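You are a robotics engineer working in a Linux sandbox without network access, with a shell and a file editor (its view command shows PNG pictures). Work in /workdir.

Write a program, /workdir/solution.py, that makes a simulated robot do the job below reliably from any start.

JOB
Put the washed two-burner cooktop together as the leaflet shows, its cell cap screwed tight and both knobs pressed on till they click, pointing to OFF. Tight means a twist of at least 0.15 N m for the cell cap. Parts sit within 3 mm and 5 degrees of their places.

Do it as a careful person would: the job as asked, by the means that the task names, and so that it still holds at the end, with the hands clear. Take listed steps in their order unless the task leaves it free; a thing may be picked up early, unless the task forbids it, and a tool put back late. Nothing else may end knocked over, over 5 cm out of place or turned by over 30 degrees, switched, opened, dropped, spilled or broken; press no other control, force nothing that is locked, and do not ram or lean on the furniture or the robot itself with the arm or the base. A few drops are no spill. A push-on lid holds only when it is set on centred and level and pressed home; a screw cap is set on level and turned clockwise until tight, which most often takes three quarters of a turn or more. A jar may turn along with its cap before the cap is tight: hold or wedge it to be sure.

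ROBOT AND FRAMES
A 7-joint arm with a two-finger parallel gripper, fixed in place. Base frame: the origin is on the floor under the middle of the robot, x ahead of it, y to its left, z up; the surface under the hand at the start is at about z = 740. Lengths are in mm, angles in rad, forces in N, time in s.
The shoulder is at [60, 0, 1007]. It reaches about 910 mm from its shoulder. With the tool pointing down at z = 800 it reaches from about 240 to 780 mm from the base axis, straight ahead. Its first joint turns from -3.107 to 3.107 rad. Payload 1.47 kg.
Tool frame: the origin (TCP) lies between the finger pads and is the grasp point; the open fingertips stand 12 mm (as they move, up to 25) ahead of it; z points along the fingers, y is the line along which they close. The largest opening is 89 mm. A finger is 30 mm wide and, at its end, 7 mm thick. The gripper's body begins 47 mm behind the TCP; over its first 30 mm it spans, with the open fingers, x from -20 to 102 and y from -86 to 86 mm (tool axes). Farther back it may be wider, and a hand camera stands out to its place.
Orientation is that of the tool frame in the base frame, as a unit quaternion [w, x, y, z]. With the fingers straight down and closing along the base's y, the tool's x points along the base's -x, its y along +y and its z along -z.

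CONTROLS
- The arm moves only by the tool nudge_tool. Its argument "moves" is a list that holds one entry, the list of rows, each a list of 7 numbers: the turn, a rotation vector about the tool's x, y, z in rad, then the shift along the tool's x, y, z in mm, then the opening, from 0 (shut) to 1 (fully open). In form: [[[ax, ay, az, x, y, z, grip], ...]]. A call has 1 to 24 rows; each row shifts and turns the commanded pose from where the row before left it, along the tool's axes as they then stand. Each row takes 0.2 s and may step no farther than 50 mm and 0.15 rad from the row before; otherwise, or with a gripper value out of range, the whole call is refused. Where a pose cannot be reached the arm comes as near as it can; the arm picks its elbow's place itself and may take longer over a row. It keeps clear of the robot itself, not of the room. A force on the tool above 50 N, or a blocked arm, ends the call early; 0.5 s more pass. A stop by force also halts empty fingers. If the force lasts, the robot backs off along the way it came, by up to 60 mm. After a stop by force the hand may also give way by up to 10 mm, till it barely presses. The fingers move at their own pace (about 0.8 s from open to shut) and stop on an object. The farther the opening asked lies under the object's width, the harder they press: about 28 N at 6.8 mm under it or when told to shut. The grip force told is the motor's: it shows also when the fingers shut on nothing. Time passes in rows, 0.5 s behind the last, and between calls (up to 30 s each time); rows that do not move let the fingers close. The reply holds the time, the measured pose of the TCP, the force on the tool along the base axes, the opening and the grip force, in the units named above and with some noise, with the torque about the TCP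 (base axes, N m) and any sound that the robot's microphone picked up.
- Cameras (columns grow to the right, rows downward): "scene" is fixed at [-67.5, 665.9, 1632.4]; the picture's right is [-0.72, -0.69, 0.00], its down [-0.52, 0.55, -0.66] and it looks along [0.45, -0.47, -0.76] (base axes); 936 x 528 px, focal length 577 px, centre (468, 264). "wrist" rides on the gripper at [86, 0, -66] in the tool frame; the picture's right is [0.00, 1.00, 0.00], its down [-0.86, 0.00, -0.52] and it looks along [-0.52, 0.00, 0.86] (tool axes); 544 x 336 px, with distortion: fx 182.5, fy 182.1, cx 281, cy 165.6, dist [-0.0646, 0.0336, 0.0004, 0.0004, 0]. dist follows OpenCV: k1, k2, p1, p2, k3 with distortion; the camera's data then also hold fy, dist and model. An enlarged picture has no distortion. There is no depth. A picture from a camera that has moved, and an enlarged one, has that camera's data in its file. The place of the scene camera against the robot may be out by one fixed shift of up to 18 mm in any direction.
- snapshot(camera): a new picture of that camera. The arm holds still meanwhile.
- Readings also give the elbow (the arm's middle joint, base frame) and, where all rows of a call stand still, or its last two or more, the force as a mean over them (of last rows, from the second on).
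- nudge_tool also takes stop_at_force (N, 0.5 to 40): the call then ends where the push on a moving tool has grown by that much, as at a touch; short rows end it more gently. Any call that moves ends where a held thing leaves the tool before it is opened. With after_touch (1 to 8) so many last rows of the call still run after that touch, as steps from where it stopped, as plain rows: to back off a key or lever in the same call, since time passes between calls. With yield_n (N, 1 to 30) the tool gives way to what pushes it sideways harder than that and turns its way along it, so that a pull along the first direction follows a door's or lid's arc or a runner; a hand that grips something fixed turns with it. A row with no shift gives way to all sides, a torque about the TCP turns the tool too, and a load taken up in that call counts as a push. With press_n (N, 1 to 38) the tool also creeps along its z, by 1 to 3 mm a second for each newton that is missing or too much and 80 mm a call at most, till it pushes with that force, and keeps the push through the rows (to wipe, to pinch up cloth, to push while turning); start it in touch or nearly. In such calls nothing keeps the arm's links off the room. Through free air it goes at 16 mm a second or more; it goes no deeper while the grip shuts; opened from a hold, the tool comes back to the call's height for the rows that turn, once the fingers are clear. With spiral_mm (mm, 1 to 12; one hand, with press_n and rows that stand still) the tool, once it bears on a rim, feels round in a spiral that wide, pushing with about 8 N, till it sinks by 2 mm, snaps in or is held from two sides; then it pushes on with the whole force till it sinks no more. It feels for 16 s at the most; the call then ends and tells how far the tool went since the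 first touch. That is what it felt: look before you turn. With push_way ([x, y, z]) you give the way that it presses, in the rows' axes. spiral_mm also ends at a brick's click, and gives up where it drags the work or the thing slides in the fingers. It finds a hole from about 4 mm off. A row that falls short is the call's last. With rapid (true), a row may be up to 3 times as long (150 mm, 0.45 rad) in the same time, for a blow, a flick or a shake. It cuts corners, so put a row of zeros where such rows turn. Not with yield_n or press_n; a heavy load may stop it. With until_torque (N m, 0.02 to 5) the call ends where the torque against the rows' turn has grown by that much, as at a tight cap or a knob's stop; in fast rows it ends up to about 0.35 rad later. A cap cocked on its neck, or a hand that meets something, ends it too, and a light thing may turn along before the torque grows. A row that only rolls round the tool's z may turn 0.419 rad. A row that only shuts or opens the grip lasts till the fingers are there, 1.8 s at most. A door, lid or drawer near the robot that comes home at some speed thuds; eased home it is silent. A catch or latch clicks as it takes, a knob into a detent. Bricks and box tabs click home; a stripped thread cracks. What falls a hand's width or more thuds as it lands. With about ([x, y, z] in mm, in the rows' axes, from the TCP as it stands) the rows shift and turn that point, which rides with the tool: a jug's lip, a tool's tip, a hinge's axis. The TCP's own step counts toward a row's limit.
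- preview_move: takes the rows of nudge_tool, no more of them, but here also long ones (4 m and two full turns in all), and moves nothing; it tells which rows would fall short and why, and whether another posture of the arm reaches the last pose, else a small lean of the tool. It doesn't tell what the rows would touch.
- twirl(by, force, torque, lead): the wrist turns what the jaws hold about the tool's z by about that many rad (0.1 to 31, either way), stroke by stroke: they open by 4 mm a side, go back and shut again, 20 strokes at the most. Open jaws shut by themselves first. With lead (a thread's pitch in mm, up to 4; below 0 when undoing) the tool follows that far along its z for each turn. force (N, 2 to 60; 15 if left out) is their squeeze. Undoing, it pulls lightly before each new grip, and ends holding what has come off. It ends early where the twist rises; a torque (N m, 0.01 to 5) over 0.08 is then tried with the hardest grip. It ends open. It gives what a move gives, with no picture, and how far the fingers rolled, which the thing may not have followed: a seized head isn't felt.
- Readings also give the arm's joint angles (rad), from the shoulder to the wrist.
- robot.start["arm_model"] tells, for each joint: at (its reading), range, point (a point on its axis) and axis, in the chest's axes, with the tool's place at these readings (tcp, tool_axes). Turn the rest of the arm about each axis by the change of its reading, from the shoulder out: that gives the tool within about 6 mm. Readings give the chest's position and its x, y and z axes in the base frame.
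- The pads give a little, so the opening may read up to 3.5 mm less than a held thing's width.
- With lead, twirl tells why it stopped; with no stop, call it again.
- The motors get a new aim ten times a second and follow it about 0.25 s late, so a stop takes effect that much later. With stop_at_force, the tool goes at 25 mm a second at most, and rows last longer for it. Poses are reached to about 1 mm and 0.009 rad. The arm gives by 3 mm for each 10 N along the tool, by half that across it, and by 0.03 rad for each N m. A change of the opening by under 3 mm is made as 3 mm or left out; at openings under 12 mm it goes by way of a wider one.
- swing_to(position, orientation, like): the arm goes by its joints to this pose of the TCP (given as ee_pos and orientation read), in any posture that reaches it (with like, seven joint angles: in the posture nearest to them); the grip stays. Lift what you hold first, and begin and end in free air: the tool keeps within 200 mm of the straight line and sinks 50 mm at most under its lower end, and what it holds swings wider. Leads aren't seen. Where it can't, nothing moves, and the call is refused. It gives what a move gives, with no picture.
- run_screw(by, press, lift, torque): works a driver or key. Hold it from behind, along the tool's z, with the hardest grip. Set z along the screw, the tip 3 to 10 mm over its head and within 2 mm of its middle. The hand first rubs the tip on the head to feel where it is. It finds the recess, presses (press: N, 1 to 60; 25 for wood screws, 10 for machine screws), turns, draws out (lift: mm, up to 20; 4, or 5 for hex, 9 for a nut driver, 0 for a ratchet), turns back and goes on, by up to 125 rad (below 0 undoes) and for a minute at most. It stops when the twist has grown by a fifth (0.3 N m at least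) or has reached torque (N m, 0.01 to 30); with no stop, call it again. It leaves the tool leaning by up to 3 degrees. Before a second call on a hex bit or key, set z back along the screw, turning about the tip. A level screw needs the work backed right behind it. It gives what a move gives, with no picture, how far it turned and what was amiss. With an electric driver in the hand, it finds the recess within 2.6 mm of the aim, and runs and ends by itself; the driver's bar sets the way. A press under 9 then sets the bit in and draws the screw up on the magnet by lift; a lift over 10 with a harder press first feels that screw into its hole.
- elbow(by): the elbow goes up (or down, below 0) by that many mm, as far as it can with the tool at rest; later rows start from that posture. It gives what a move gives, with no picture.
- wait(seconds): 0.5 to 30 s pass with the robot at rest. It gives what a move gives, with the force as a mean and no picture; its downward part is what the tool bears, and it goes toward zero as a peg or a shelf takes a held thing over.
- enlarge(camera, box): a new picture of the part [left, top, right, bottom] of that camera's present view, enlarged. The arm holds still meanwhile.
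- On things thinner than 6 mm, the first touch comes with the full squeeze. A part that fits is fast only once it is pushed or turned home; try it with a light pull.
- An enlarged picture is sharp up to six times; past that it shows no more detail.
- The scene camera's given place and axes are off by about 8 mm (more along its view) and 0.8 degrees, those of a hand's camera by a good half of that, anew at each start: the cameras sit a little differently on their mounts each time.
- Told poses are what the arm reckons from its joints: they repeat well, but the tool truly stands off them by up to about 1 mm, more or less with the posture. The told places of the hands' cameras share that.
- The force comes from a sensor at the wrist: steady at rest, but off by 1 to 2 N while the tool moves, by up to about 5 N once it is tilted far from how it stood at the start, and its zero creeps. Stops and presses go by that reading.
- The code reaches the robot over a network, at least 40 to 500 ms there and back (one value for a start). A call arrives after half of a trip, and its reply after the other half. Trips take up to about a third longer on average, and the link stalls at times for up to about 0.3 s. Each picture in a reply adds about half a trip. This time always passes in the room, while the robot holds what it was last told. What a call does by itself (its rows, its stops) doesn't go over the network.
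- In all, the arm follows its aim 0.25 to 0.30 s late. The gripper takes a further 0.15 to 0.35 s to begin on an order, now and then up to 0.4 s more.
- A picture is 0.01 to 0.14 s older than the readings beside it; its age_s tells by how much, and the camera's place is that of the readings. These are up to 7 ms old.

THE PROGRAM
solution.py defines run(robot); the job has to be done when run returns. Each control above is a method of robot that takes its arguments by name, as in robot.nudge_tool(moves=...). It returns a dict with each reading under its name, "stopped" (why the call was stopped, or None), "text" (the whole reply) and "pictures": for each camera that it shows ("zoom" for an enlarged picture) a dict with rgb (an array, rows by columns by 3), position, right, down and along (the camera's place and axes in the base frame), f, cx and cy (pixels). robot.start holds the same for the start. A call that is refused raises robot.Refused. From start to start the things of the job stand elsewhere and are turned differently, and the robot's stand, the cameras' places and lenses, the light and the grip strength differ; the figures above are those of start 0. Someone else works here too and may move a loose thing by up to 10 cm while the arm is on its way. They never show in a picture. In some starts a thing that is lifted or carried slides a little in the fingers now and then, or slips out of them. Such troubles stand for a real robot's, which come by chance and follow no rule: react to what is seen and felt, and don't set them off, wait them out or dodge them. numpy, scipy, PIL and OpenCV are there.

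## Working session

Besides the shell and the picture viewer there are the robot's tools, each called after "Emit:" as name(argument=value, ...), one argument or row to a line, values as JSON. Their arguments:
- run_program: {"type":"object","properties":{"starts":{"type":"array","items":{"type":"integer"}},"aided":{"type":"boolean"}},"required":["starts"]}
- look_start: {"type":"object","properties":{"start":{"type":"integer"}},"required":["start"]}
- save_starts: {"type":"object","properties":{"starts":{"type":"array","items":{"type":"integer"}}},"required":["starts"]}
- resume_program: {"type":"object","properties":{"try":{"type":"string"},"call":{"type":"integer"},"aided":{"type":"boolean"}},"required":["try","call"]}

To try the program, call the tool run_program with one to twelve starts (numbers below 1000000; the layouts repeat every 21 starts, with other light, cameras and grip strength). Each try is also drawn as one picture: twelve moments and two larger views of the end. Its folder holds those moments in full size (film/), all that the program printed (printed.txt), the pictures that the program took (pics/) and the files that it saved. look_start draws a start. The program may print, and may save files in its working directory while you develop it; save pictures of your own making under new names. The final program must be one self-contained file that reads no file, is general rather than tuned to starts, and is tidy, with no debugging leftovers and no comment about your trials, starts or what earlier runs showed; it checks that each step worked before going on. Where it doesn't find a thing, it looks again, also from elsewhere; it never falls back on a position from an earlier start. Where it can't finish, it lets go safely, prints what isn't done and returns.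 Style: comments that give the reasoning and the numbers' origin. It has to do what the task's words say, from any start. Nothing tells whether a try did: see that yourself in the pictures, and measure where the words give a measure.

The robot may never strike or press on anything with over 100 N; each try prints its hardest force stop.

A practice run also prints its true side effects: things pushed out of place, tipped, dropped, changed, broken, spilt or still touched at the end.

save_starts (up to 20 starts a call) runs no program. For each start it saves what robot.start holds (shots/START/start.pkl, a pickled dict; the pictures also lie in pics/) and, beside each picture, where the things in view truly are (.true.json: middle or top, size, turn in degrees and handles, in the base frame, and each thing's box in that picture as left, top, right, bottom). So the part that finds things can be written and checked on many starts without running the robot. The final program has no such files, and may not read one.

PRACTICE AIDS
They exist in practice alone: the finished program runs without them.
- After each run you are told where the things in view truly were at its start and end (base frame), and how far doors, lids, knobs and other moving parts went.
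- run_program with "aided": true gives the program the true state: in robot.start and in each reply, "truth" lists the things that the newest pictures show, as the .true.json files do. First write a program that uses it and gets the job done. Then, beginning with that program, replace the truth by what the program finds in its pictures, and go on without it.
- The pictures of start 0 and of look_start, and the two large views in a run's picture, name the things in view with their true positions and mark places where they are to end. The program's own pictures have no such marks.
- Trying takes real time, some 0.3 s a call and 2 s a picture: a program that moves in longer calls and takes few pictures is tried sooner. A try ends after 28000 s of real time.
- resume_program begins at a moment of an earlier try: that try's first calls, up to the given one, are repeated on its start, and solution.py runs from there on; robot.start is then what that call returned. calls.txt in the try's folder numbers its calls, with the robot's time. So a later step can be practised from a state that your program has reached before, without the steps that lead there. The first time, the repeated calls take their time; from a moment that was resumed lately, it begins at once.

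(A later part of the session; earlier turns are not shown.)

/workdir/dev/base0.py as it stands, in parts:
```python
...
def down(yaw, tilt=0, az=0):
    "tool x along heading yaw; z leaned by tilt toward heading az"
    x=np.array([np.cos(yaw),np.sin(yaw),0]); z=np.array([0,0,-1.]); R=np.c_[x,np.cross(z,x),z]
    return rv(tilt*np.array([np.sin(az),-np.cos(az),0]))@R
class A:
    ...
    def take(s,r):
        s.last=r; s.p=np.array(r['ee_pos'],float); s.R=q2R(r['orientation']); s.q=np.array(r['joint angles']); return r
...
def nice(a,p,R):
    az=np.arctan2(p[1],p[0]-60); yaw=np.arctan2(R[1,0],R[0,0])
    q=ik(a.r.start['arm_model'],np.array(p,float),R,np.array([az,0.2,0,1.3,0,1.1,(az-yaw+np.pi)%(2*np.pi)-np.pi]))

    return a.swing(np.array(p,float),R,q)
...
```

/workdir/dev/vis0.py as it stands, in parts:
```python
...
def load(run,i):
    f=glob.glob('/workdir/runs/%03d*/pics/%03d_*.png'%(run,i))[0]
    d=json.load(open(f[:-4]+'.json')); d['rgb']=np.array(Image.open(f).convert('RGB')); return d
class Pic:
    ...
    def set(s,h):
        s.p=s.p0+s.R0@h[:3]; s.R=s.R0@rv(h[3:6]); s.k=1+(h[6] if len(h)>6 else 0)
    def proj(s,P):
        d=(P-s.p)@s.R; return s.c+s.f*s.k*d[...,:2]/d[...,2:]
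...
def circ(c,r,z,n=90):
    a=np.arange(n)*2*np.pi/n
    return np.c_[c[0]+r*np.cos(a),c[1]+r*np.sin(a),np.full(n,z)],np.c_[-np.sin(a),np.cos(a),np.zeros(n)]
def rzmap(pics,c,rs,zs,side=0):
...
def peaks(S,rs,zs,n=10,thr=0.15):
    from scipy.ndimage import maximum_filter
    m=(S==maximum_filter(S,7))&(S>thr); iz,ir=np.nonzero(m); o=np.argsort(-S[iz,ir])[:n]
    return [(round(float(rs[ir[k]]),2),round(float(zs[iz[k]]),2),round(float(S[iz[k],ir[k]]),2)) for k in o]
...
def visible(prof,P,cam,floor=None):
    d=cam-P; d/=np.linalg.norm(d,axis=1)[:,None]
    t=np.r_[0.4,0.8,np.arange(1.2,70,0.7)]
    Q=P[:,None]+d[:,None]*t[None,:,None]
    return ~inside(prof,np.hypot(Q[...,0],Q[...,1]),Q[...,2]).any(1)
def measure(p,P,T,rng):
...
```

Emit:
run_program(
  starts=[0],
  aided=true,
)

```text
start 0: the program ran to its end; ended at 248 s after 117 calls; force stops 0; side effects: none; picture: runs/007_start0/film.png
truly, at the start (base frame, mm): drip ring middle [729.0, 406.0, 748.0], turned -65.0 degrees; large burner cup middle [366.0, -81.0, 756.0], turned -90.0 degrees; large flame ring middle [313.0, 101.0, 748.0], turned 168.0 degrees; large flame cover middle [317.0, -269.0, 747.0], turned 58.0 degrees; pot stand middle [418.0, 418.0, 773.0], turned -59.0 degrees; drip ring middle [733.0, -421.0, 748.0], turned -4.0 degrees; small burner cup middle [297.0, -8.0, 756.0], turned -62.0 degrees; small flame ring middle [336.0, -155.0, 748.0], turned 164.0 degrees; small flame cover middle [352.0, 215.0, 747.0], turned 142.0 degrees; pot stand middle [380.0, -466.0, 773.0], turned 25.0 degrees; igniter cell middle [375.0, 610.0, 765.0], turned 107.0 degrees; control knob middle [515.0, 593.0, 753.0], turned 59.0 degrees; control knob middle [556.0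, -434.0, 753.0], turned 34.0 degrees; cell cap middle [332.0, -645.0, 751.0], turned 59.0 degrees; two-burner cooktop middle [565.0, -15.0, 786.0], turned -90.0 degrees
truly, at the end (base frame, mm): drip ring middle [729.0, 406.0, 748.0], turned -65.0 degrees; large burner cup middle [366.0, -81.0, 756.0], turned -90.0 degrees; large flame ring middle [313.0, 101.0, 748.0], turned 168.0 degrees; large flame cover middle [317.0, -269.0, 747.0], turned 58.0 degrees; pot stand middle [418.0, 418.0, 773.0], turned -59.0 degrees; drip ring middle [733.0, -421.0, 748.0], turned -4.0 degrees; small burner cup middle [297.0, -8.0, 756.0], turned -62.0 degrees; small flame ring middle [336.0, -155.0, 748.0], turned 164.0 degrees; small flame cover middle [352.0, 215.0, 747.0], turned 142.0 degrees; pot stand middle [380.0, -466.0, 773.0], turned 25.0 degrees; igniter cell middle [375.0, 610.0, 765.0], turned 107.0 degrees; control knob middle [515.0, 593.0, 753.0], turned 59.0 degrees; control knob middle [556.0, -434.0, 753.0], turned 34.0 degrees; cell cap middle [332.0, -645.0, 751.0], turned 59.0 degrees
```

```bash
cd /workdir/dev; cat > /tmp/a.py <<'EOF'
import sys; sys.path.insert(0,'/workdir/dev')
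from vis0 import *
from scipy.optimize import minimize
log=pickle.load(open('/workdir/runs/007_start0/parts.pkl','rb')); h=np.load('/tmp/h.npy')
for n in dict.fromkeys(l[0] for l in log):
    L=[l for l in log if l[0]==n]; P=[Pic(l[1]) for l in L]; th=L[0][2]
    for p in P: p.set(h)
    R=th['size'][0]/2; H=th['size'][2]; c=np.array(th['centre'][:2])
    rs=np.arange(2,R+2,0.2); zs=np.arange(738,744+H,0.4) if n!='pot stand' else np.arange(738,760,0.4)
    for it in range(2):
        S=rzmap(P,c,rs,zs); pk=peaks(S,rs,zs,3,0.05)
        f=lambda x:-sum(rzmap(P,x[:2],np.array([r]),np.array([z+x[2]]))[0,0] for r,z,_ in pk)
        c=minimize(f,np.r_[c,0],method='Nelder-Mead',options=dict(initial_simplex=np.r_[c,0]+np.r_[np.zeros((1,3)),np.eye(3)*0.6],xatol=0.03)).x[:2]
    rs=np.arange(2,R+2,0.1); zs=np.arange(738,744+H,0.2) if n!='pot stand' else np.arange(738,760,0.2)
    S=rzmap(P,c,rs,zs); print(n,len(P),c,th['centre'],peaks(S,rs,zs-740.5,11,0.1))
EOF
python3 /tmp/a.py
```

```text
drip ring 5 [729.432 406.176] [729.0, 406.0, 748.0] [(21.8, 8.3, 0.84), (80.1, 16.9, 0.74), (76.9, 17.3, 0.6), (24.0, 7.3, 0.56), (70.1, 1.7, 0.53), (16.9, 2.7, 0.53), (69.6, 2.1, 0.52), (15.7, 3.3, 0.51), (21.6, 3.3, 0.5), (67.9, 3.5, 0.48), (25.5, 2.5, 0.48)]
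large burner cup 5 [366.782 -82.155] [366.0, -81.0, 756.0] [(10.6, 25.5, 0.77), (28.0, 32.3, 0.76), (25.0, 32.3, 0.62), (23.9, 31.3, 0.56), (24.8, 30.5, 0.53), (27.7, 20.5, 0.41), (21.4, 25.1, 0.36), (21.8, 24.5, 0.36), (23.7, 25.7, 0.35), (24.3, 24.5, 0.35), (27.1, 29.5, 0.34)]
large flame ring 5 [313.015 100.558] [313.0, 101.0, 748.0] [(16.9, 17.5, 0.79), (29.1, 17.5, 0.78), (16.0, 16.3, 0.77), (29.9, 16.3, 0.76), (29.9, 6.3, 0.37), (30.8, 10.7, 0.31), (31.6, 11.9, 0.3), (15.6, 1.1, 0.29), (31.9, 4.5, 0.26), (29.2, -0.1, 0.25), (28.7, 0.1, 0.25)]
large flame cover 5 [ 317.566 -270.089] [317.0, -269.0, 747.0] [(29.0, 13.1, 0.77), (29.1, 6.3, 0.3), (29.7, 7.7, 0.3), (28.6, 0.9, 0.25), (29.9, 2.5, 0.24), (30.9, 6.1, 0.24), (26.9, 16.7, 0.24), (28.7, 2.5, 0.24), (29.3, 1.3, 0.24), (28.3, 3.7, 0.24), (30.9, 4.7, 0.22)]
pot stand 6 [418.575 417.185] [418.0, 418.0, 773.0] [(81.5, 2.5, 0.62), (82.0, 14.1, 0.6), (86.8, 13.9, 0.58), (77.5, 5.7, 0.55), (85.8, -2.5, 0.54), (84.2, -2.5, 0.53), (78.7, 7.1, 0.52), (88.4, 10.1, 0.49), (78.0, 19.1, 0.41), (76.8, 19.1, 0.39), (87.1, 1.3, 0.38)]
small burner cup 5 [297.809  -9.102] [297.0, -8.0, 756.0] [(6.7, 25.3, 0.77), (22.0, 32.1, 0.7), (19.0, 32.1, 0.65), (17.9, 31.1, 0.57), (15.4, 24.5, 0.34), (20.7, 29.1, 0.33), (20.8, 15.9, 0.31), (21.4, 16.9, 0.3), (21.8, 19.1, 0.3), (18.4, 24.1, 0.29), (18.0, 24.9, 0.28)]
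small flame ring 5 [ 336.653 -155.916] [336.0, -155.0, 748.0] [(9.9, 15.9, 0.81), (24.0, 15.9, 0.76), (23.0, 17.1, 0.74), (11.0, 17.3, 0.71), (23.8, 5.5, 0.37), (24.8, 10.5, 0.28), (25.8, 11.5, 0.27), (9.2, 2.5, 0.24), (25.9, 2.7, 0.23), (21.3, -2.5, 0.22), (25.1, 4.1, 0.22)]
small flame cover 5 [352.575 214.854] [352.0, 215.0, 747.0] [(23.0, 13.3, 0.69), (23.3, 7.3, 0.27), (18.2, 16.7, 0.21), (19.7, 15.9, 0.2), (22.2, 17.1, 0.19), (19.7, 18.3, 0.18), (20.5, 17.3, 0.18), (22.8, 2.7, 0.17), (16.8, 18.3, 0.15), (23.0, 0.7, 0.14), (23.7, 0.7, 0.14)]
igniter cell 6 [375.005 609.091] [375.0, 610.0, 765.0] [(3.5, 50.3, 0.76), (13.0, 47.3, 0.75), (12.1, 48.5, 0.61), (13.2, 37.5, 0.47), (12.9, 1.1, 0.27), (12.6, 0.1, 0.27), (12.3, -0.9, 0.26), (4.1, 30.1, 0.25), (13.6, 33.5, 0.24), (13.6, 35.1, 0.24), (14.9, 42.9, 0.22)]
control knob 6 [ 556.554 -433.854] [556.0, -434.0, 753.0] [(18.8, 7.3, 0.33), (20.2, 3.1, 0.33), (19.0, 1.7, 0.31), (19.6, 5.5, 0.28), (18.0, 10.5, 0.23), (17.2, 9.9, 0.22), (17.9, -1.5, 0.21), (18.8, -1.1, 0.2), (19.1, 11.9, 0.18), (20.2, 12.7, 0.17), (16.8, 26.3, 0.16)]
cell cap 5 [ 332.707 -646.254] [332.0, -645.0, 751.0] [(21.0, 20.9, 0.56), (18.9, 22.7, 0.53), (20.8, 0.5, 0.35), (20.3, -0.1, 0.34), (21.8, 1.7, 0.31), (19.4, 19.3, 0.24), (21.6, 18.9, 0.24), (17.8, 23.9, 0.19), (17.8, -2.5, 0.18), (20.3, 23.9, 0.17), (21.0, 24.5, 0.15)]
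```

```bash
cd /workdir/dev; cat > /tmp/a.py <<'EOF'
import sys; sys.path.insert(0,'/workdir/dev')
from vis0 import *
log=pickle.load(open('/workdir/runs/007_start0/parts.pkl','rb')); h=np.load('/tmp/h.npy')
# rectify side views onto the vertical plane through the part's axis / prong
def plane(p,c,ang,us,zs,off):
    u=np.array([np.cos(ang),np.sin(ang),0]); n=np.array([-u[1],u[0],0]); s=np.sign((p.p-c)@n)
    P=c+n*off*s+us[None,:,None]*u+zs[:,None,None]*np.array([0,0,1.])
    uv=p.proj(P).astype(np.float32); im=cv2.remap(p.rgb,uv[...,0],uv[...,1],cv2.INTER_CUBIC)
    return np.clip((im/255.)**0.5*330,0,255).astype(np.uint8)
rows=[]
K=[Pic(l[1]) for l in log if l[0]=='control knob']; S=[Pic(l[1]) for l in log if l[0]=='pot stand']
for p in K+S: p.set(h)
def grid(im,u0,z1,k,step):
    im=im.copy()
    for u in range(-200,200,step):
        x=int((u-u0)*k)
        if 0<=x<im.shape[1]: im[::4,x]=(255,0,0)
    for z in range(-200,200,step):
        y=int((z1-z)*k)
        if 0<=y<im.shape[0]: im[y,::4]=(255,0,0)
    return im
c=np.array([556.55,-433.85,740.8])
a=np.hstack([grid(plane(p,c,np.radians(34+90),np.arange(-25,25,0.125),np.arange(35,-5,-0.125),7),-25,35,8,5) for p in K[1:5]])
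def top(p,c,ang,z,R,k):
    u=np.array([np.cos(ang),np.sin(ang),0]); n=np.array([-u[1],u[0],0]); g=np.arange(-R,R,1/k)
    P=c+[0,0,z]+g[None,:,None]*u-g[:,None,None]*n; uv=p.proj(P).astype(np.float32); im=cv2.remap(p.rgb,uv[...,0],uv[...,1],cv2.INTER_CUBIC)
    return np.clip((im/255.)**0.5*330,0,255).astype(np.uint8)
b=np.hstack([grid(top(p,c,np.radians(34),25,25,8),-25,25,8,5) for p in K[:4]])
c=np.array([418.6,417.2,740.5])
d=np.hstack([grid(top(p,c,np.radians(-59),66,100,2),-100,100,2,20) for p in S[:4]])
Image.fromarray(np.vstack([a,b,d])).save('/tmp/m.png')
EOF
python3 /tmp/a.py
```

```text
(no output)
```

View /tmp/m.png

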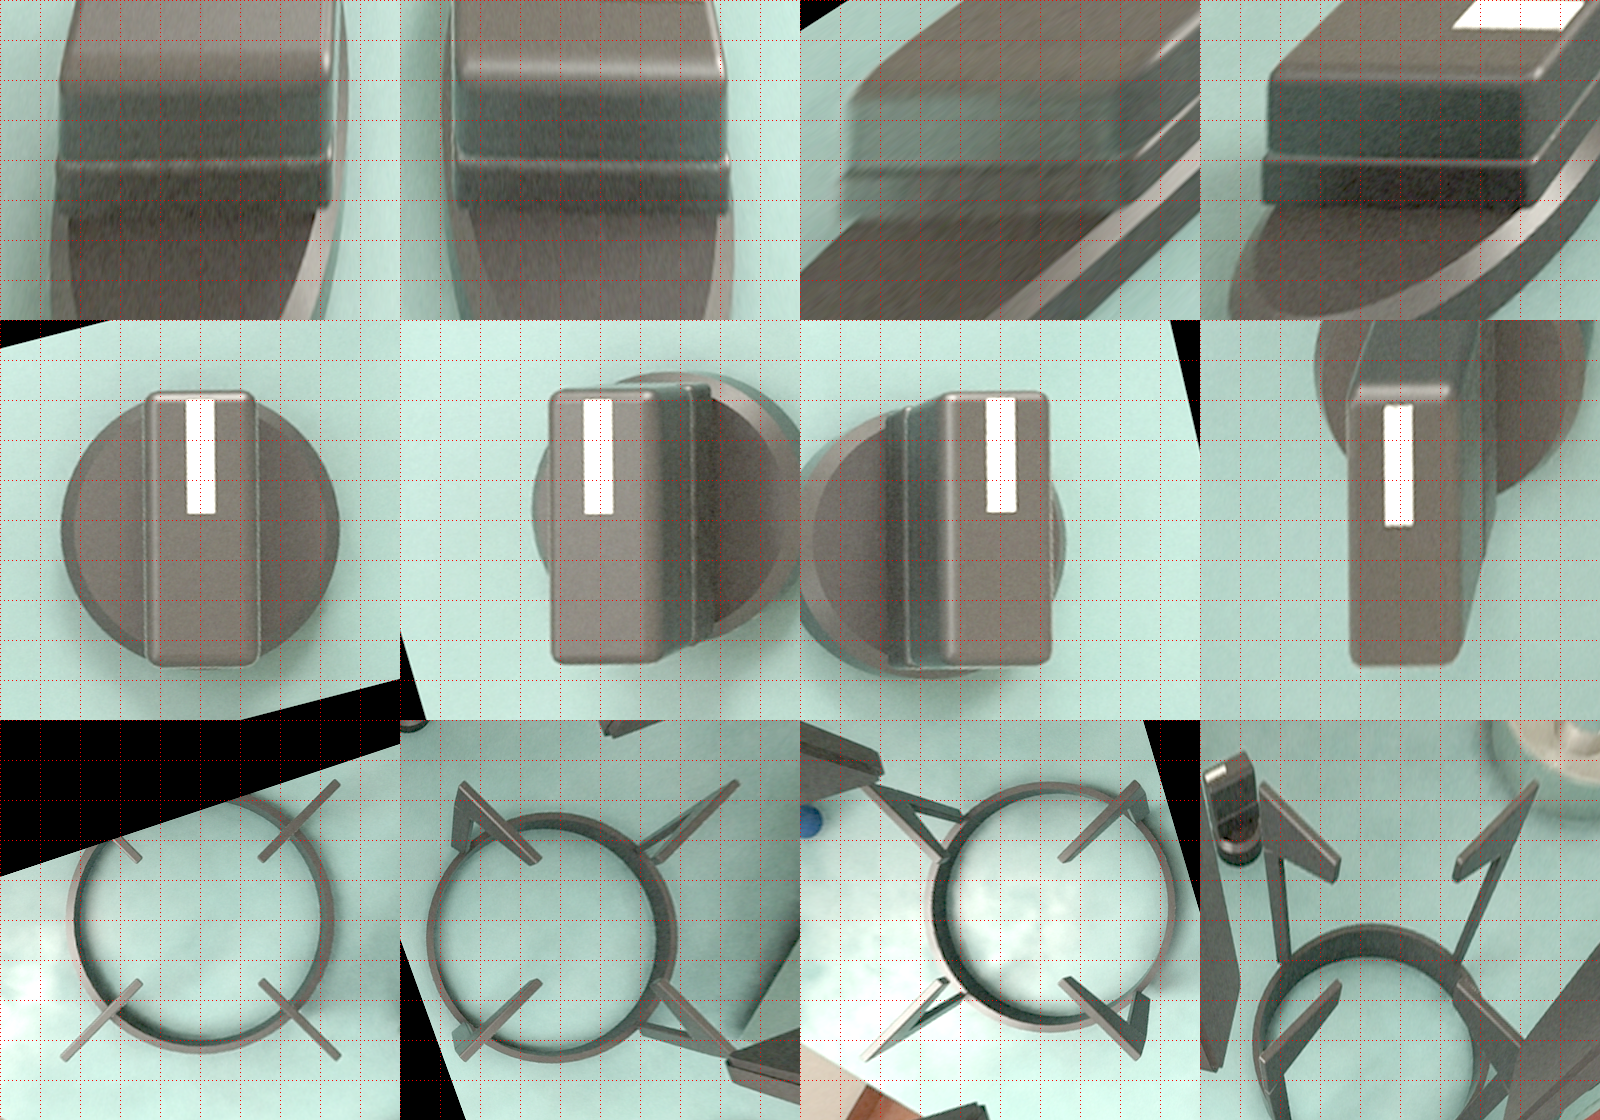

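```bash
cd /workdir/dev; cat > /tmp/b.py <<'EOF'
exec(open('/tmp/a.py').read().split("c=np.array([556")[0])
c=np.array([418.6,417.2,740.5]); L=[]
for k in range(4):
    ang=np.radians(-59+45+90*k); u=np.array([np.cos(ang),np.sin(ang),0]); n=np.array([-u[1],u[0],0])
    for p in S:
        d=p.p-(c+u*80+[0,0,40]); L.append((-abs(d@n)/np.linalg.norm(d),k,ang,p))
L.sort(key=lambda t:t[0])
a=np.hstack([grid(plane(p,c,ang,np.arange(30,110,0.2),np.arange(75,-5,-0.2),2.5),30,75,5,10) for _,k,ang,p in L[:4]])
D=[Pic(l[1]) for l in log if l[0]=='drip ring']; U=[Pic(l[1]) for l in log if l[0]=='large burner cup']
for p in D+U: p.set(h)
def side(p,c,R,H,k):
    d=p.p-c; return grid(plane(p,c,np.arctan2(d[1],d[0])+np.pi/2,np.arange(-R,R,1/k),np.arange(H,H-300/k,-1/k),0),-R,H,k,5)
b=np.hstack([side(D[1],np.array([729.4,406.2,741]),33.333,30,6)[:,:400],side(D[3],np.array([729.4,406.2,741]),33.333,30,6)[:,:400],side(U[3],np.array([366.8,-82.1,740.7]),33.333,40,6)[:,:400],side(U[4],np.array([366.8,-82.1,740.7]),33.333,40,6)[:,:400]])
Image.fromarray(np.vstack([a,b[:300]])).save('/tmp/m.png')
EOF
python3 /tmp/b.py
```

```text
(no output)
```

View /tmp/m.png

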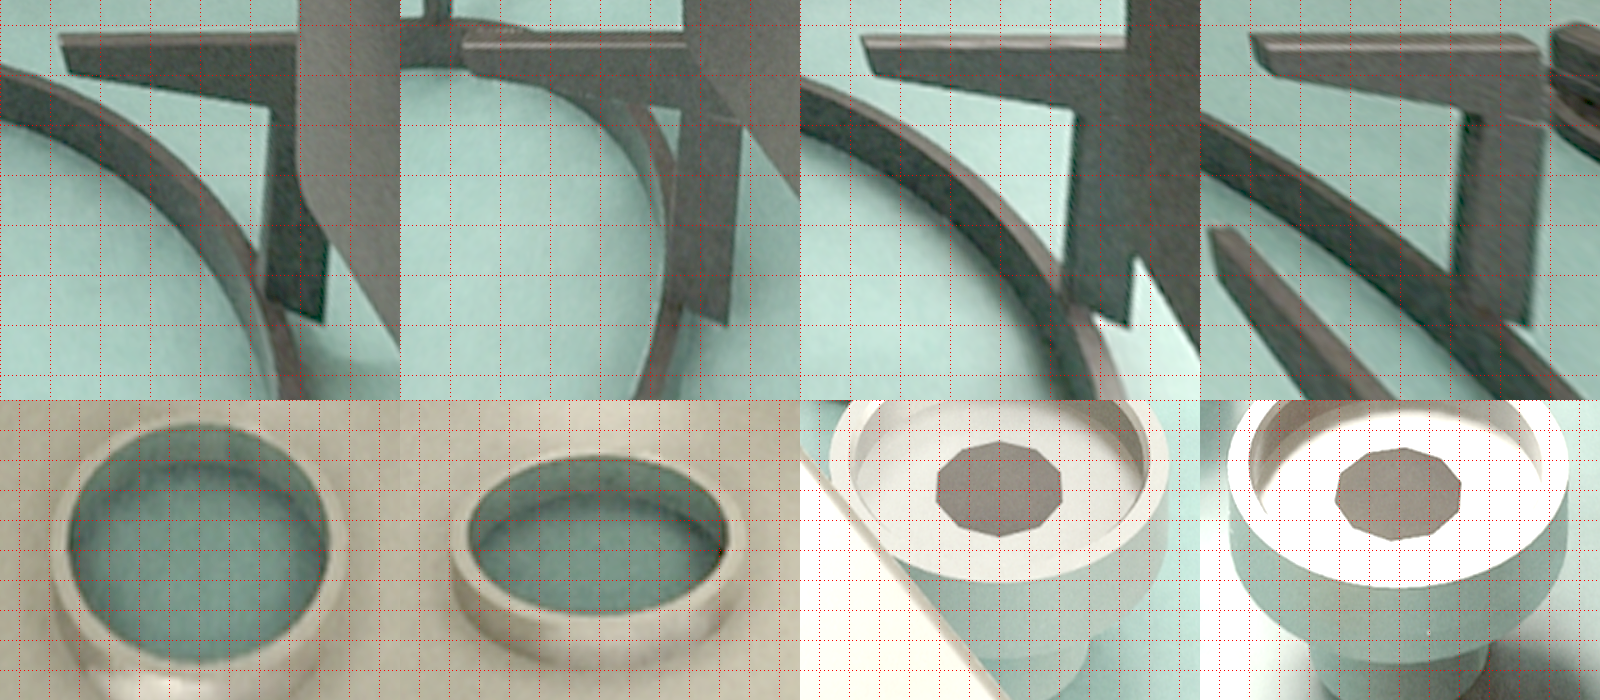

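```bash
cd /workdir; cat > dev/layouts.py <<'EOF'
import json, numpy as np
def layout(s):
    t={}
    for c in ('scene','wrist'):
        for th in json.load(open(f'/workdir/shots/{s}/pics/000_{c}.true.json'))['things']:
            t[(th['name'],tuple(th['centre']))]=th
    return list(t.values())
if __name__=='__main__':
  for s in range(21):
    T=[t for t in layout(s) if t['name'] not in('two-burner cooktop','leaflet')]
    o=[]
    for t in T:
        r=np.hypot(t['centre'][0]-60,t['centre'][1])
        if r<215 or r>715: o.append(f"{t['name'].replace('burner ','').replace('flame ','').replace('control ','').replace('igniter ','')} {r:.0f}")
    g=[]
    for i,a in enumerate(T):
        for b in T[:i]:
            d=np.hypot(*(np.array(a['centre'][:2])-b['centre'][:2]))-a['size'][0]/2-b['size'][0]/2
            if d<22: g.append(f"{a['name']}/{b['name']} {d:.0f}")
    print(s,o,'\n      ',g)
EOF
python3 dev/layouts.py; cd dev; cat > e5.py <<'EOF'
def run(robot):
    a=A(robot)
    nice(a,[330,0,880],down(0))
    import re
    for r in (145,165,185,205):
        for yaw,tilt,az in [(0,0,0),(1.57,0,0),(0,10,np.pi),(0,17,np.pi),(0,24,np.pi),(1.57,15,-1.57),(1.57,15,1.57),(1.57,25,-1.57),(1.57,25,1.57),(2.2,15,2.2),(2.2,25,2.2),(2.7,15,2.7),(2.7,25,2.7),(0.8,15,0.8+np.pi),(0.8,25,0.8+np.pi)]:
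            R=down(yaw,np.radians(tilt),az)
            p0,R0=a.p,a.R
            rows=a.rows(np.array([60+r+40,0,880.]),R,400,3); a.p,a.R=np.array([60+r+40,0,880.]),R
            rows+=a.rows(np.array([60+r,0,765.]),R,400,3); a.p,a.R=p0,R0
            t=robot.preview_move(moves=[rows])['text']
            print(r,yaw,tilt,round(az,2),t[:230].replace('would fall short: ','').replace('the last pose',''))
EOF
cat base0.py e5.py > ../solution.py
```

```text
0 ['drip ring 783', 'drip ring 794', 'knob 747'] 
       []
1 ['large ring 215', 'cell 756', 'knob 746', 'knob 763'] 
       []
2 ['drip ring 716', 'large cup 158', 'knob 770'] 
       ['control knob/pot stand -77']
3 ['drip ring 786', 'large cup 180', 'cell 850', 'knob 795'] 
       []
4 ['drip ring 801', 'large ring 205', 'drip ring 767', 'knob 718'] 
       []
5 ['drip ring 837', 'small ring 176', 'cell cap 790'] 
       []
6 ['drip ring 766', 'drip ring 804', 'cell 747', 'cell cap 721'] 
       []
7 ['drip ring 787', 'drip ring 767'] 
       []
8 ['drip ring 810', 'drip ring 757', 'knob 785'] 
       []
9 ['drip ring 794', 'large ring 202', 'drip ring 753', 'small ring 195', 'knob 762'] 
       []
10 ['drip ring 742', 'large cover 206', 'drip ring 781', 'small cover 152', 'knob 736'] 
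       []
11 ['drip ring 793'] 
       []
12 ['drip ring 811', 'knob 786'] 
       []
13 ['drip ring 763', 'drip ring 760', 'small cup 170', 'knob 734'] 
       []
14 ['drip ring 722', 'small cup 149', 'knob 755', 'knob 796'] 
       []
15 ['drip ring 746', 'cell 736', 'knob 767'] 
       []
16 ['drip ring 789', 'large cup 190', 'cell 742', 'knob 807'] 
       []
17 ['drip ring 806', 'knob 738', 'cell cap 774'] 
       []
18 ['drip ring 763', 'large cup 145', 'cell 716', 'knob 734'] 
       []
19 ['drip ring 741', 'drip ring 767', 'cell cap 717'] 
       []
20 ['drip ring 723', 'drip ring 762', 'knob 719', 'knob 734'] 
       []
```

Emit:
run_program(
  starts=[0],
)

```text
start 0: the program ran to its end; ended at 13 s after 61 calls; force stops 0; side effects: none; picture: runs/008_start0/film.png
truly, at the start (base frame, mm): drip ring middle [729.0, 406.0, 748.0], turned -65.0 degrees; large burner cup middle [366.0, -81.0, 756.0], turned -90.0 degrees; large flame ring middle [313.0, 101.0, 748.0], turned 168.0 degrees; large flame cover middle [317.0, -269.0, 747.0], turned 58.0 degrees; pot stand middle [418.0, 418.0, 773.0], turned -59.0 degrees; drip ring middle [733.0, -421.0, 748.0], turned -4.0 degrees; small burner cup middle [297.0, -8.0, 756.0], turned -62.0 degrees; small flame ring middle [336.0, -155.0, 748.0], turned 164.0 degrees; small flame cover middle [352.0, 215.0, 747.0], turned 142.0 degrees; pot stand middle [380.0, -466.0, 773.0], turned 25.0 degrees; igniter cell middle [375.0, 610.0, 765.0], turned 107.0 degrees; control knob middle [515.0, 593.0, 753.0], turned 59.0 degrees; control knob middle [556.0, -434.0, 753.0], turned 34.0 degrees; cell cap middle [332.0, -645.0, 751.0], turned 59.0 degrees; two-burner cooktop middle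 [565.0, -15.0, 786.0], turned -90.0 degrees
truly, at the end (base frame, mm): drip ring middle [729.0, 406.0, 748.0], turned -65.0 degrees; large burner cup middle [366.0, -81.0, 756.0], turned -90.0 degrees; large flame ring middle [313.0, 101.0, 748.0], turned 168.0 degrees; large flame cover middle [317.0, -269.0, 747.0], turned 58.0 degrees; pot stand middle [418.0, 418.0, 773.0], turned -59.0 degrees; drip ring middle [733.0, -421.0, 748.0], turned -4.0 degrees; small burner cup middle [297.0, -8.0, 756.0], turned -62.0 degrees; small flame ring middle [336.0, -155.0, 748.0], turned 164.0 degrees; small flame cover middle [352.0, 215.0, 747.0], turned 142.0 degrees; pot stand middle [380.0, -466.0, 773.0], turned 25.0 degrees; igniter cell middle [375.0, 610.0, 765.0], turned 107.0 degrees; control knob middle [515.0, 593.0, 753.0], turned 59.0 degrees; cell cap middle [332.0, -645.0, 751.0], turned 59.0 degrees; two-burner cooktop middle [565.0, -15.0, 786.0], turned -90.0 degrees
 the arm would meet the robot's body; short by 29.0 mm and 0.0 rad; no clear posture reaches  from here; it does with the tool turned by [0.0, 0.244, -0.105] rad about the base axes)
145 1.57 25 1.57 row 2 (row 2: the arm would meet the robot's body; short by 34.0 mm and 0.0 rad; no clear posture reaches  from here; it does with the tool turned by [0.0, 0.244, 0.105] rad about the base axes)
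145 2.2 15 2.2 every row is in reach
145 2.2 25 2.2 every row is in reach
145 2.7 15 2.7 every row is in reach
145 2.7 25 2.7 every row is in reach
145 0.8 15 3.94 every row is in reach
145 0.8 25 3.94 every row is in reach
165 0 0 0 row 2 (row 2: joint 2, 4 at its end (1 is at the shoulder); short by 17.0 mm and 0.0 rad; another posture of the arm reaches )
165 1.57 0 0 row 2 (row 2: joint 2, 4 at its end (1 is at the shoulder); short by 17.0 mm and 0.0 rad; another posture of the arm reaches )
165 0 10 3.14 every row is in reach
165 0 17 3.14 every row is in reach
165 0 24 3.14 every row is in reach
165 1.57 15 -1.57 every row is in reach
165 1.57 15 1.57 every row is in reach
165 1.57 25 -1.57 every row is in reach
165 1.57 25 1.57 every row is in reach
165 2.2 15 2.2 every row is in reach
165 2.2 25 2.2 every row is in reach
165 2.7 15 2.7 every row is in reach
165 2.7 25 2.7 every row is in reach
165 0.8 15 3.94 every row is in reach
165 0.8 25 3.94 every row is in reach
185 0 0 0 every row is in reach
185 1.57 0 0 every row is in reach
185 0 10 3.14 every row is in reach
185 0 17 3.14 every row is in reach
185 0 24 3.14 every row is in reach
185 1.57 15 -1.57 every row is in reach
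185 1.57 15 1.57 every row is in reach
185 1.57 25 -1.57 every row is in reach
185 1.57 25 1.57 every row is in reach
185 2.2 15 2.2 every row is in reach
185 2.2 25 2.2 every row is in reach
185 2.7 15 2.7 every row is in reach
185 2.7 25 2.7 every row is in reach
185 0.8 15 3.94 every row is in reach
185 0.8 25 3.94 every row is in reach
205 0 0 0 every row is in reach
205 1.57 0 0 every row is in reach
205 0 10 3.14 every row is in reach
205 0 17 3.14 every row is in reach
205 0 24 3.14 every row is in reach
205 1.57 15 -1.57 every row is in reach
205 1.57 15 1.57 every row is in reach
205 1.57 25 -1.57 every row is in reach
205 1.57 25 1.57 every row is in reach
205 2.2 15 2.2 every row is in reach
205 2.2 25 2.2 every row is in reach
205 2.7 15 2.7 every row is in reach
205 2.7 25 2.7 every row is in reach
205 0.8 15 3.94 every row is in reach
205 0.8 25 3.94 every row is in reach
```

```bash
cd /workdir; head -8 runs/008_start0/printed.txt | cut -c1-260; python3 - <<'EOF'
import pickle,numpy as np
np.set_printoptions(precision=2,suppress=True,linewidth=150)
for s in (0,1,5,6):
    d=pickle.load(open(f'shots/{s}/start.pkl','rb')); m=d['arm_model']; print(s,m['at'],m['range'][1],m['range'][3]); 
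    from scipy.spatial.transform import Rotation as Rot
    at=np.array(m['at']); P=np.array(m['point']); A=np.array(m['axis']); A/=np.linalg.norm(A,axis=1)[:,None]
    R=np.eye(3);t=np.zeros(3)
    for i in range(7):
        if s==0: print('  ',R@P[i]+t,R@A[i])
        Ri=Rot.from_rotvec(-A[i]*at[i]).as_matrix(); t=t+R@(P[i]-Ri@P[i]); R=R@Ri
    print('  tcp',R@m['tcp']+t,(R@np.array(m['tool_axes']).T).round(3).tolist())
    w=d['pictures']['wrist']; q=d['orientation']; Rt=Rot.from_quat(q[1:]+q[:1]).as_matrix(); print('  cam',Rt.T@(w['position']-d['ee_pos']),Rt.T@w['along'],Rt.T@w['right'])
EOF
```

```text
145 0 0 0 row 2 (row 2: joint 2, 4 at its end (1 is at the shoulder); short by 45.0 mm and 0.0 rad; another posture of the arm reaches )
145 1.57 0 0 row 2 (row 2: joint 2, 4 at its end (1 is at the shoulder); short by 45.0 mm and 0.0 rad; no clear posture reaches  from here; it does with the tool turned by [0.0, 0.262, 0.0] rad about the base axe
145 0 10 3.14 every row is in reach
145 0 17 3.14 every row is in reach
145 0 24 3.14 every row is in reach
145 1.57 15 -1.57 row 2 (row 2: the arm would meet the robot's body; short by 37.0 mm and 0.0 rad; no clear posture reaches  from here; it does with the tool turned by [0.0, 0.262, -0.07] rad about the base axes)
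145 1.57 15 1.57 row 2 (row 2: joint 4 at its end (1 is at the shoulder); short by 38.0 mm and 0.0 rad; no clear posture reaches  from here; it does with the tool turned by [0.0, 0.244, 0.07] rad about the base axes)
145 1.57 25 -1.57 row 2 (row 2: the arm would meet the robot's body; short by 29.0 mm and 0.0 rad; no clear posture reaches  from here; it does with the tool turned by [0.0, 0.244, -0.105] rad about the base axes)
0 [-0.60127, -0.40474, 0.31922, 2.16211, 0.12601, 1.36607, 2.80858] [-2.02458, 2.05949] [-0.05236, 3.15905]
   [60.  0.  0.] [0. 0. 1.]
   [60.  0.  0.] [0. 1. 0.]
   [ 60.     0.05 292.97] [-0.  0.  1.]
   [112.54  -0.02 293.02] [ 0.  1. -0.]
   [ 35.06   0.04 635.42] [-0.  0.  1.]
   [ 35.06   0.04 635.42] [ 0.  1. -0.]
   [-40.99   0.02 732.52] [0. 0. 1.]
  tcp [-41.03   0.02 882.32] [[-1.0, 0.0, 0.0], [-0.0, -1.0, 0.0], [0.0, 0.0, 1.0]]
  cam [ 85.97  -0.73 -67.17] [-0.52 -0.    0.86] [0. 1. 0.]
1 [1.40482, -0.82362, -0.84404, 2.11412, -0.58172, 1.6359, -2.43299] [-2.02458, 2.05949] [-0.05236, 3.15905]
  tcp [-40.95  -0.   882.28] [[-1.0, 0.0, 0.0], [-0.0, -1.0, 0.0], [0.0, 0.0, 1.0]]
  cam [ 87.1   0.5 -66.6] [-0.52  0.    0.86] [ 0.  1. -0.]
5 [-1.33797, 0.11746, -0.01152, 1.66592, 0.00175, 1.35839, 1.79053] [-2.02458, 2.05949] [-0.05236, 3.15905]
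  tcp [-40.98  -0.12 882.19] [[-1.0, 0.0, 0.0], [-0.0, -1.0, -0.0], [0.0, -0.0, 1.0]]
  cam [ 85.8    0.97 -67.2 ] [-0.52  0.    0.86] [ 0.  1. -0.]
6 [0.75643, -0.21485, -0.1035, 1.87291, -0.02199, 1.48248, -2.48343] [-2.02458, 2.05949] [-0.05236, 3.15905]
  tcp [-41.1    0.09 882.22] [[-1.0, 0.0, -0.0], [-0.0, -1.0, 0.0], [-0.0, 0.0, 1.0]]
  cam [ 86.8    0.43 -66.5 ] [-0.52  0.    0.85] [ 0.  1. -0.]
```

```bash
cd /workdir/dev; cat > /tmp/a.py <<'EOF'
import sys; sys.path.insert(0,'/workdir/dev')
from vis0 import *
log=pickle.load(open('/workdir/runs/006_start0/cal.pkl','rb'))
seen=set()
for l in log:
    k=tuple(l[2])
    if k in seen: continue
    seen.add(k); p=Pic(l[1]); M=l[3].T@p.R0
    print(l[3].T@(p.p0-l[2]), np.degrees(Rot.from_matrix(M@np.array([[0,-.8559,-.5171],[1,0,0],[0,-.5171,.8559]]).T).as_rotvec()), [ (m[1]['position']-p.p0).round(2).tolist() for m in log if tuple(m[2])==k][-1])
for s in range(23):
    d=pickle.load(open(f'/workdir/shots/{s}/start.pkl','rb'));w=d['pictures']['wrist']; q=d['orientation']; Rt=Rot.from_quat(q[1:]+q[:1]).as_matrix(); print(s,Rt.T@(w['position']-d['ee_pos']),Rt.T@w['along'],Rt.T@w['right'])
EOF
python3 /tmp/a.py
```

```text
[ 86.234   0.386 -67.348] [-0.164  0.045 -0.074] [0.0, -0.1, -0.1]
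[ 85.617  -0.113 -66.63 ] [ 0.05  -0.085  0.083] [0.0, 0.0, 0.0]
[ 87.023  -0.602 -66.9  ] [ 0.058  0.074 -0.115] [0.0, 0.0, 0.0]
[ 86.201  -1.032 -66.658] [ 0.008 -0.048  0.039] [0.0, 0.1, 0.0]
[ 86.388  -1.171 -66.625] [-0.007 -0.009 -0.066] [0.0, 0.0, 0.0]
[ 85.661   1.114 -67.051] [-0.111 -0.054 -0.001] [0.0, 0.0, 0.0]
[ 86.839  -0.183 -67.155] [-0.066  0.198 -0.151] [0.0, 0.0, -0.1]
[ 86.633   0.908 -67.125] [-0.017 -0.002  0.006] [0.0, 0.0, 0.0]
[ 87.304   0.743 -66.914] [-0.101 -0.133 -0.047] [0.0, 0.0, 0.0]
[ 87.643   0.435 -66.403] [-0.092  0.062 -0.061] [0.0, 0.0, 0.0]
[ 86.497   0.797 -66.748] [-0.095 -0.091  0.052] [0.0, 0.0, 0.0]
[ 85.792  -0.945 -67.335] [ 0.065  0.077 -0.076] [0.0, 0.0, 0.0]
[ 87.322  -0.314 -66.953] [-0.026  0.105 -0.109] [0.0, 0.0, 0.0]
[ 85.538   0.234 -66.722] [-0.051 -0.117 -0.036] [-0.1, 0.0, 0.0]
0 [ 85.967  -0.728 -67.172] [-0.516 -0.002  0.857] [0.    1.    0.002]
1 [ 87.1   0.5 -66.6] [-0.517  0.001  0.856] [ 0.002  1.    -0.   ]
2 [ 85.5   0.7 -67.1] [-0.516 -0.     0.857] [0.002 1.    0.001]
3 [ 85.5  -0.9 -67. ] [-0.518  0.     0.855] [-0.  1. -0.]
4 [ 87.7   0.2 -67.4] [-0.517 -0.002  0.856] [0.    1.    0.002]
5 [ 85.798   0.972 -67.2  ] [-0.516  0.     0.857] [ 0.001  1.    -0.   ]
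6 [ 86.801   0.426 -66.5  ] [-0.519  0.003  0.855] [ 0.002  1.    -0.002]
7 [ 85.5   0.6 -67.2] [-0.516  0.001  0.856] [ 0.     1.    -0.001]
8 [ 85.9   0.5 -66.9] [-0.518  0.     0.856] [-0.     1.    -0.001]
9 [ 86.803  -1.226 -67.1  ] [-0.518  0.     0.856] [0.001 1.    0.   ]
10 [ 87.168  -0.326 -66.674] [-0.516 -0.001  0.856] [-0.     1.     0.002]
11 [ 86.1   0.8 -66.9] [-0.516  0.001  0.856] [0.003 1.    0.   ]
12 [ 85.767   0.5   -66.672] [-0.517 -0.001  0.856] [-0.     1.     0.001]
13 [ 85.566   0.    -67.171] [-0.515 -0.001  0.857] [-0.001  1.     0.001]
14 [ 85.867   0.5   -66.772] [-0.517  0.001  0.856] [ 0.     1.    -0.001]
15 [ 87.1     0.267 -66.799] [-0.518  0.     0.856] [ 0.  1. -0.]
16 [ 87.1    -0.666 -67.201] [-0.518 -0.003  0.855] [-0.002  1.     0.002]
17 [ 86.197   0.945 -67.2  ] [-0.518 -0.002  0.856] [-0.001  1.     0.001]
18 [ 87.2  -0.4 -66.8] [-0.518 -0.     0.855] [0.    1.    0.001]
19 [ 86.064  -0.972 -67.172] [-0.514 -0.     0.858] [0.001 1.    0.   ]
20 [ 86.902  -0.792 -66.902] [-0.518 -0.001  0.855] [-0.001  1.     0.001]
21 [ 85.833   0.672 -66.828] [-0.519 -0.001  0.855] [0.    1.    0.001]
22 [ 86.834  -0.766 -66.828] [-0.517  0.     0.856] [ 0.  1. -0.]
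```

```bash
cd /workdir/dev; cat > /tmp/a.py <<'EOF'
import sys; sys.path.insert(0,'/workdir/dev')
from vis0 import *
exec(open('base0.py').read())
log=pickle.load(open('/workdir/runs/006_start0/cal.pkl','rb'))
V=[([-40,0,930],0,0,0),([-40,0,930],2.0,0,0),([-40,0,930],-2.0,0,0),([40,0,900],2.9,0,0),([40,0,900],-2.9,0,0),([0,100,880],1.0,0,0),([0,-100,880],-1.0,0,0),([0,0,1000],0,0,0),
                       ([-60,0,880],0.8,0.5,0.8),([-60,0,880],-0.8,0.5,-0.8),([30,0,880],0,0.3,np.pi),([-150,0,900],2.8,0.3,0),([0,60,870],-1.6,0,0),([0,-60,870],1.6,0,0)]
seen=[]
for l in log:
    k=tuple(l[2])
    if k in seen: continue
    v=V[len(seen)]; seen.append(k); p=Pic(l[1]); R=down(*v[1:]); c=np.array([565,-15,0])+v[0]; M=R.T@p.R0
    print(R.T@(p.p0-c), np.degrees(Rot.from_matrix(M@np.array([[0,-.8559,-.5171],[1,0,0],[0,-.5171,.8559]]).T).as_rotvec()))
EOF
python3 /tmp/a.py
```

```text
[ 86.8   1.6 -66.8] [ 0.065 -0.185  0.155]
[ 86.278   0.115 -66.3  ] [ 0.181 -0.305  0.083]
[ 86.93   -0.853 -66.6  ] [ 0.058  0.074 -0.308]
[ 85.594  -0.802 -67.1  ] [ 0.036  0.18  -0.023]
[ 86.413  -0.85  -66.5  ] [ 0.234 -0.095 -0.233]
[ 86.256   0.708 -67.   ] [-0.056 -0.155 -0.192]
[ 87.657   0.073 -66.6  ] [ 0.126 -0.167 -0.217]
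[ 86.5   0.7 -67.2] [-0.132  0.113 -0.108]
[ 86.65    0.782 -67.182] [-0.086  0.026 -0.029]
[ 87.654   0.542 -66.177] [ 0.237  0.076 -0.146]
[ 86.508   0.9   -66.851] [-0.226 -0.151 -0.044]
[ 85.792  -0.891 -66.968] [-0.018 -0.    -0.067]
[ 87.436  -0.053 -67.2  ] [-0.024  0.267  0.   ]
[ 85.836   0.006 -66.4  ] [-0.131 -0.199 -0.063]
```

```bash
cd /workdir/dev; cat > e6.py <<'EOF'
def run(robot):
    a=A(robot); c=np.array([565,0,0.]); log=[]
    nice(a,c+[15,150,880],down(0.3))
    D=[[0.3,0,0]]*5+[[-0.3,0,0]]*5+[[0,0.3,0]]*5+[[0,-0.3,0]]*5+[[0,0,4]]*5+[[0,0,-20]]
    for d in D:
        r=a.take(robot.nudge_tool(moves=[[[0,0,0,*d,1]]]))
        z=robot.enlarge(camera='wrist',box=[220,130,340,205])['pictures']['zoom']
        log.append((d,a.p,a.R,z))
    pickle.dump(log,open('fine.pkl','wb'))
    for b in ([0,0,544,336],[100,0,460,222],[-50,-50,600,400],[270,160,290,175]):
        try:
            z=robot.enlarge(camera='wrist',box=b)['pictures']['zoom']; print(b,z['rgb'].shape,z['f'],z['cx'],z['cy'])
        except robot.Refused as e: print(e)
EOF
cat base0.py e6.py > ../solution.py
```

```text
(no output)
```

Emit:
run_program(
  starts=[0],
  aided=true,
)

```text
start 0: the program ran to its end; ended at 34 s after 57 calls; force stops 0; side effects: none; picture: runs/009_start0/film.png
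truly, at the start (base frame, mm): drip ring middle [729.0, 406.0, 748.0], turned -65.0 degrees; large burner cup middle [366.0, -81.0, 756.0], turned -90.0 degrees; large flame ring middle [313.0, 101.0, 748.0], turned 168.0 degrees; large flame cover middle [317.0, -269.0, 747.0], turned 58.0 degrees; pot stand middle [418.0, 418.0, 773.0], turned -59.0 degrees; drip ring middle [733.0, -421.0, 748.0], turned -4.0 degrees; small burner cup middle [297.0, -8.0, 756.0], turned -62.0 degrees; small flame ring middle [336.0, -155.0, 748.0], turned 164.0 degrees; small flame cover middle [352.0, 215.0, 747.0], turned 142.0 degrees; pot stand middle [380.0, -466.0, 773.0], turned 25.0 degrees; igniter cell middle [375.0, 610.0, 765.0], turned 107.0 degrees; control knob middle [515.0, 593.0, 753.0], turned 59.0 degrees; control knob middle [556.0, -434.0, 753.0], turned 34.0 degrees; cell cap middle [332.0, -645.0, 751.0], turned 59.0 degrees; two-burner cooktop middle [565.0, -15.0, 786.0], turned -90.0 degrees
truly, at the end (base frame, mm): drip ring middle [729.0, 406.0, 748.0], turned -65.0 degrees; large burner cup middle [366.0, -81.0, 756.0], turned -90.0 degrees; large flame ring middle [313.0, 101.0, 748.0], turned 168.0 degrees; large flame cover middle [317.0, -269.0, 747.0], turned 58.0 degrees; pot stand middle [418.0, 418.0, 773.0], turned -59.0 degrees; drip ring middle [733.0, -421.0, 748.0], turned -4.0 degrees; small burner cup middle [297.0, -8.0, 756.0], turned -62.0 degrees; small flame ring middle [336.0, -155.0, 748.0], turned 164.0 degrees; small flame cover middle [352.0, 215.0, 747.0], turned 142.0 degrees; pot stand middle [380.0, -466.0, 773.0], turned 25.0 degrees; igniter cell middle [375.0, 610.0, 765.0], turned 107.0 degrees; control knob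 middle [515.0, 593.0, 753.0], turned 59.0 degrees; control knob middle [556.0, -434.0, 753.0], turned 34.0 degrees; cell cap middle [332.0, -645.0, 751.0], turned 59.0 degrees; two-burner cooktop middle [565.0, -15.0, 786.0], turned -90.0 degrees; leaflet middle [917.0, -4.0, 873.0], turned -89.0 degrees
[0, 0, 544, 336] (333, 544, 3) 174.7 278.5 164.1
[100, 0, 460, 222] (333, 544, 3) 264.4 273.7 248.4
-50 is not a number from 0 to 544
[270, 160, 290, 175] (333, 544, 3) 1863.2 282.1 147.1
```

```bash
cd /workdir/dev; cat > /tmp/a.py <<'EOF'
import sys; sys.path.insert(0,'/workdir/dev')
from vis0 import *
from scipy.optimize import least_squares
exec(open('base0.py').read())
log=pickle.load(open(glob.glob('/workdir/runs/*/fine.pkl')[0],'rb')); h=np.load('/tmp/h.npy')
prof=np.array([(21,75),(21,91),(19,93),(17,93),(15.4,91.4),(15.4,75)]); R=down(0.3); cmd=np.array([580,150,880.])
for d,pe,Re,z in log:
    cmd=cmd+R@d; p=Pic(z); p.set(h); C=np.array([580.1,149.4,740.5])
    for rng in (8,4,2,2):
        Q,T=map(np.vstack,zip(*[circ((0,0),*prof[k]) for k in range(5)])); v=visible(prof,Q,p.p-C); Q,T=Q[v],T[v]
        uv,N,w=measure(p,Q+C,T,rng)
        C=least_squares(lambda c:w*((p.proj(Q+c)-uv)*N).sum(1),C,loss='cauchy',f_scale=1).x
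    Rc=p.R0@np.array([[0,-.8559,-.5171],[1,0,0],[0,-.5171,.8559]]).T; pc=p.p0-Rc@[86.4,0,-66.9]
    print(d,'ee-cmd',(pe-cmd).round(2),'cam-cmd',(pc-cmd).round(2),'socket',(C-[580,150,740]).round(2))
EOF
python3 /tmp/a.py; tail -4 $(ls -d ../runs/* | tail -1)/printed.txt
```

```text
[0.3, 0, 0] ee-cmd [ 0.51  0.11 -0.3 ] cam-cmd [ 0.74 -0.97 -0.06] socket [ 0.48 -0.66  1.01]
[0.3, 0, 0] ee-cmd [ 0.23  0.02 -0.3 ] cam-cmd [ 0.56 -1.13 -0.07] socket [ 0.53 -0.64  0.99]
[0.3, 0, 0] ee-cmd [-0.06 -0.07 -0.3 ] cam-cmd [ 0.28 -1.23 -0.07] socket [ 0.55 -0.67  0.99]
[0.3, 0, 0] ee-cmd [-0.35 -0.15 -0.3 ] cam-cmd [-0.02 -1.31 -0.07] socket [ 0.54 -0.65  1.  ]
[0.3, 0, 0] ee-cmd [ 0.07  0.46 -0.3 ] cam-cmd [ 0.42 -0.52  0.01] socket [ 0.53 -0.52  1.1 ]
[-0.3, 0, 0] ee-cmd [ 0.35  0.45 -0.3 ] cam-cmd [ 0.71 -0.51  0.01] socket [ 0.55 -0.52  1.04]
[-0.3, 0, 0] ee-cmd [ 0.04 -0.27 -0.1 ] cam-cmd [ 0.18 -1.18  0.11] socket [ 0.45 -0.5   1.11]
[-0.3, 0, 0] ee-cmd [ 0.43 -0.18 -0.1 ] cam-cmd [ 0.46 -1.    0.01] socket [ 0.43 -0.45  1.06]
[-0.3, 0, 0] ee-cmd [ 0.71 -0.09 -0.1 ] cam-cmd [ 0.75 -0.91  0.01] socket [ 0.43 -0.45  1.05]
[-0.3, 0, 0] ee-cmd [ 1.   0.  -0.1] cam-cmd [ 1.04 -0.83  0.01] socket [ 0.44 -0.45  1.06]
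[0, 0.3, 0] ee-cmd [-0.19 -0.41 -0.1 ] cam-cmd [ 0.15 -1.34 -0.19] socket [ 0.37 -0.5   0.84]
[0, 0.3, 0] ee-cmd [-0.28 -0.03 -0.1 ] cam-cmd [ 0.06 -1.06 -0.28] socket [ 0.35 -0.55  0.78]
[0, 0.3, 0] ee-cmd [-0.37  0.26 -0.1 ] cam-cmd [-0.03 -0.76 -0.28] socket [ 0.35 -0.54  0.76]
[0, 0.3, 0] ee-cmd [ 0.45 -0.35 -0.1 ] cam-cmd [ 0.66 -1.28 -0.26] socket [ 0.36 -0.49  0.79]
[0, 0.3, 0] ee-cmd [ 0.26  0.03 -0.1 ] cam-cmd [ 0.58 -0.91 -0.26] socket [ 0.42 -0.52  0.76]
[0, -0.3, 0] ee-cmd [ 0.35 -0.25 -0.1 ] cam-cmd [ 0.67 -1.2  -0.26] socket [ 0.42 -0.5   0.77]
[0, -0.3, 0] ee-cmd [-0.17  0.46 -0.3 ] cam-cmd [-0.14 -0.88 -0.07] socket [ 0.26 -0.7   0.99]
[0, -0.3, 0] ee-cmd [-0.08  0.07 -0.3 ] cam-cmd [ 0.04 -1.24 -0.06] socket [ 0.3  -0.66  0.99]
[0, -0.3, 0] ee-cmd [ 0.01 -0.11 -0.3 ] cam-cmd [ 0.13 -1.53 -0.06] socket [ 0.3  -0.65  0.98]
[0, -0.3, 0] ee-cmd [ 0.1 -0.5 -0.3] cam-cmd [ 0.21 -1.81 -0.06] socket [ 0.31 -0.66  0.99]
[0, 0, 4] ee-cmd [-0.4  0.3 -0.4] cam-cmd [-0.37 -0.77 -0.16] socket [ 0.27 -0.47  1.03]
[0, 0, 4] ee-cmd [-0.3  0.2 -0.3] cam-cmd [ 0.01 -0.76 -0.14] socket [ 0.47 -0.37  1.09]
[0, 0, 4] ee-cmd [-0.3  0.1 -0.3] cam-cmd [-0.19 -0.85 -0.14] socket [ 0.16 -0.43  0.97]
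[0, 0, 4] ee-cmd [ 0.   0.  -0.1] cam-cmd [ 0.22 -0.74 -0.26] socket [ 0.28 -0.35  0.94]
[0, 0, 4] ee-cmd [ 0.   0.1 -0.1] cam-cmd [ 0.11 -0.84  0.36] socket [ 0.34 -0.37  1.17]
[0, 0, -20] ee-cmd [-0.7 -0.1 -0.4] cam-cmd [-0.22 -1.23 -0.24] socket [ 0.38 -0.66  0.92]
[0, 0, 544, 336] (333, 544, 3) 174.7 278.5 164.1
[100, 0, 460, 222] (333, 544, 3) 264.4 273.7 248.4
-50 is not a number from 0 to 544
[270, 160, 290, 175] (333, 544, 3) 1863.2 282.1 147.1
```

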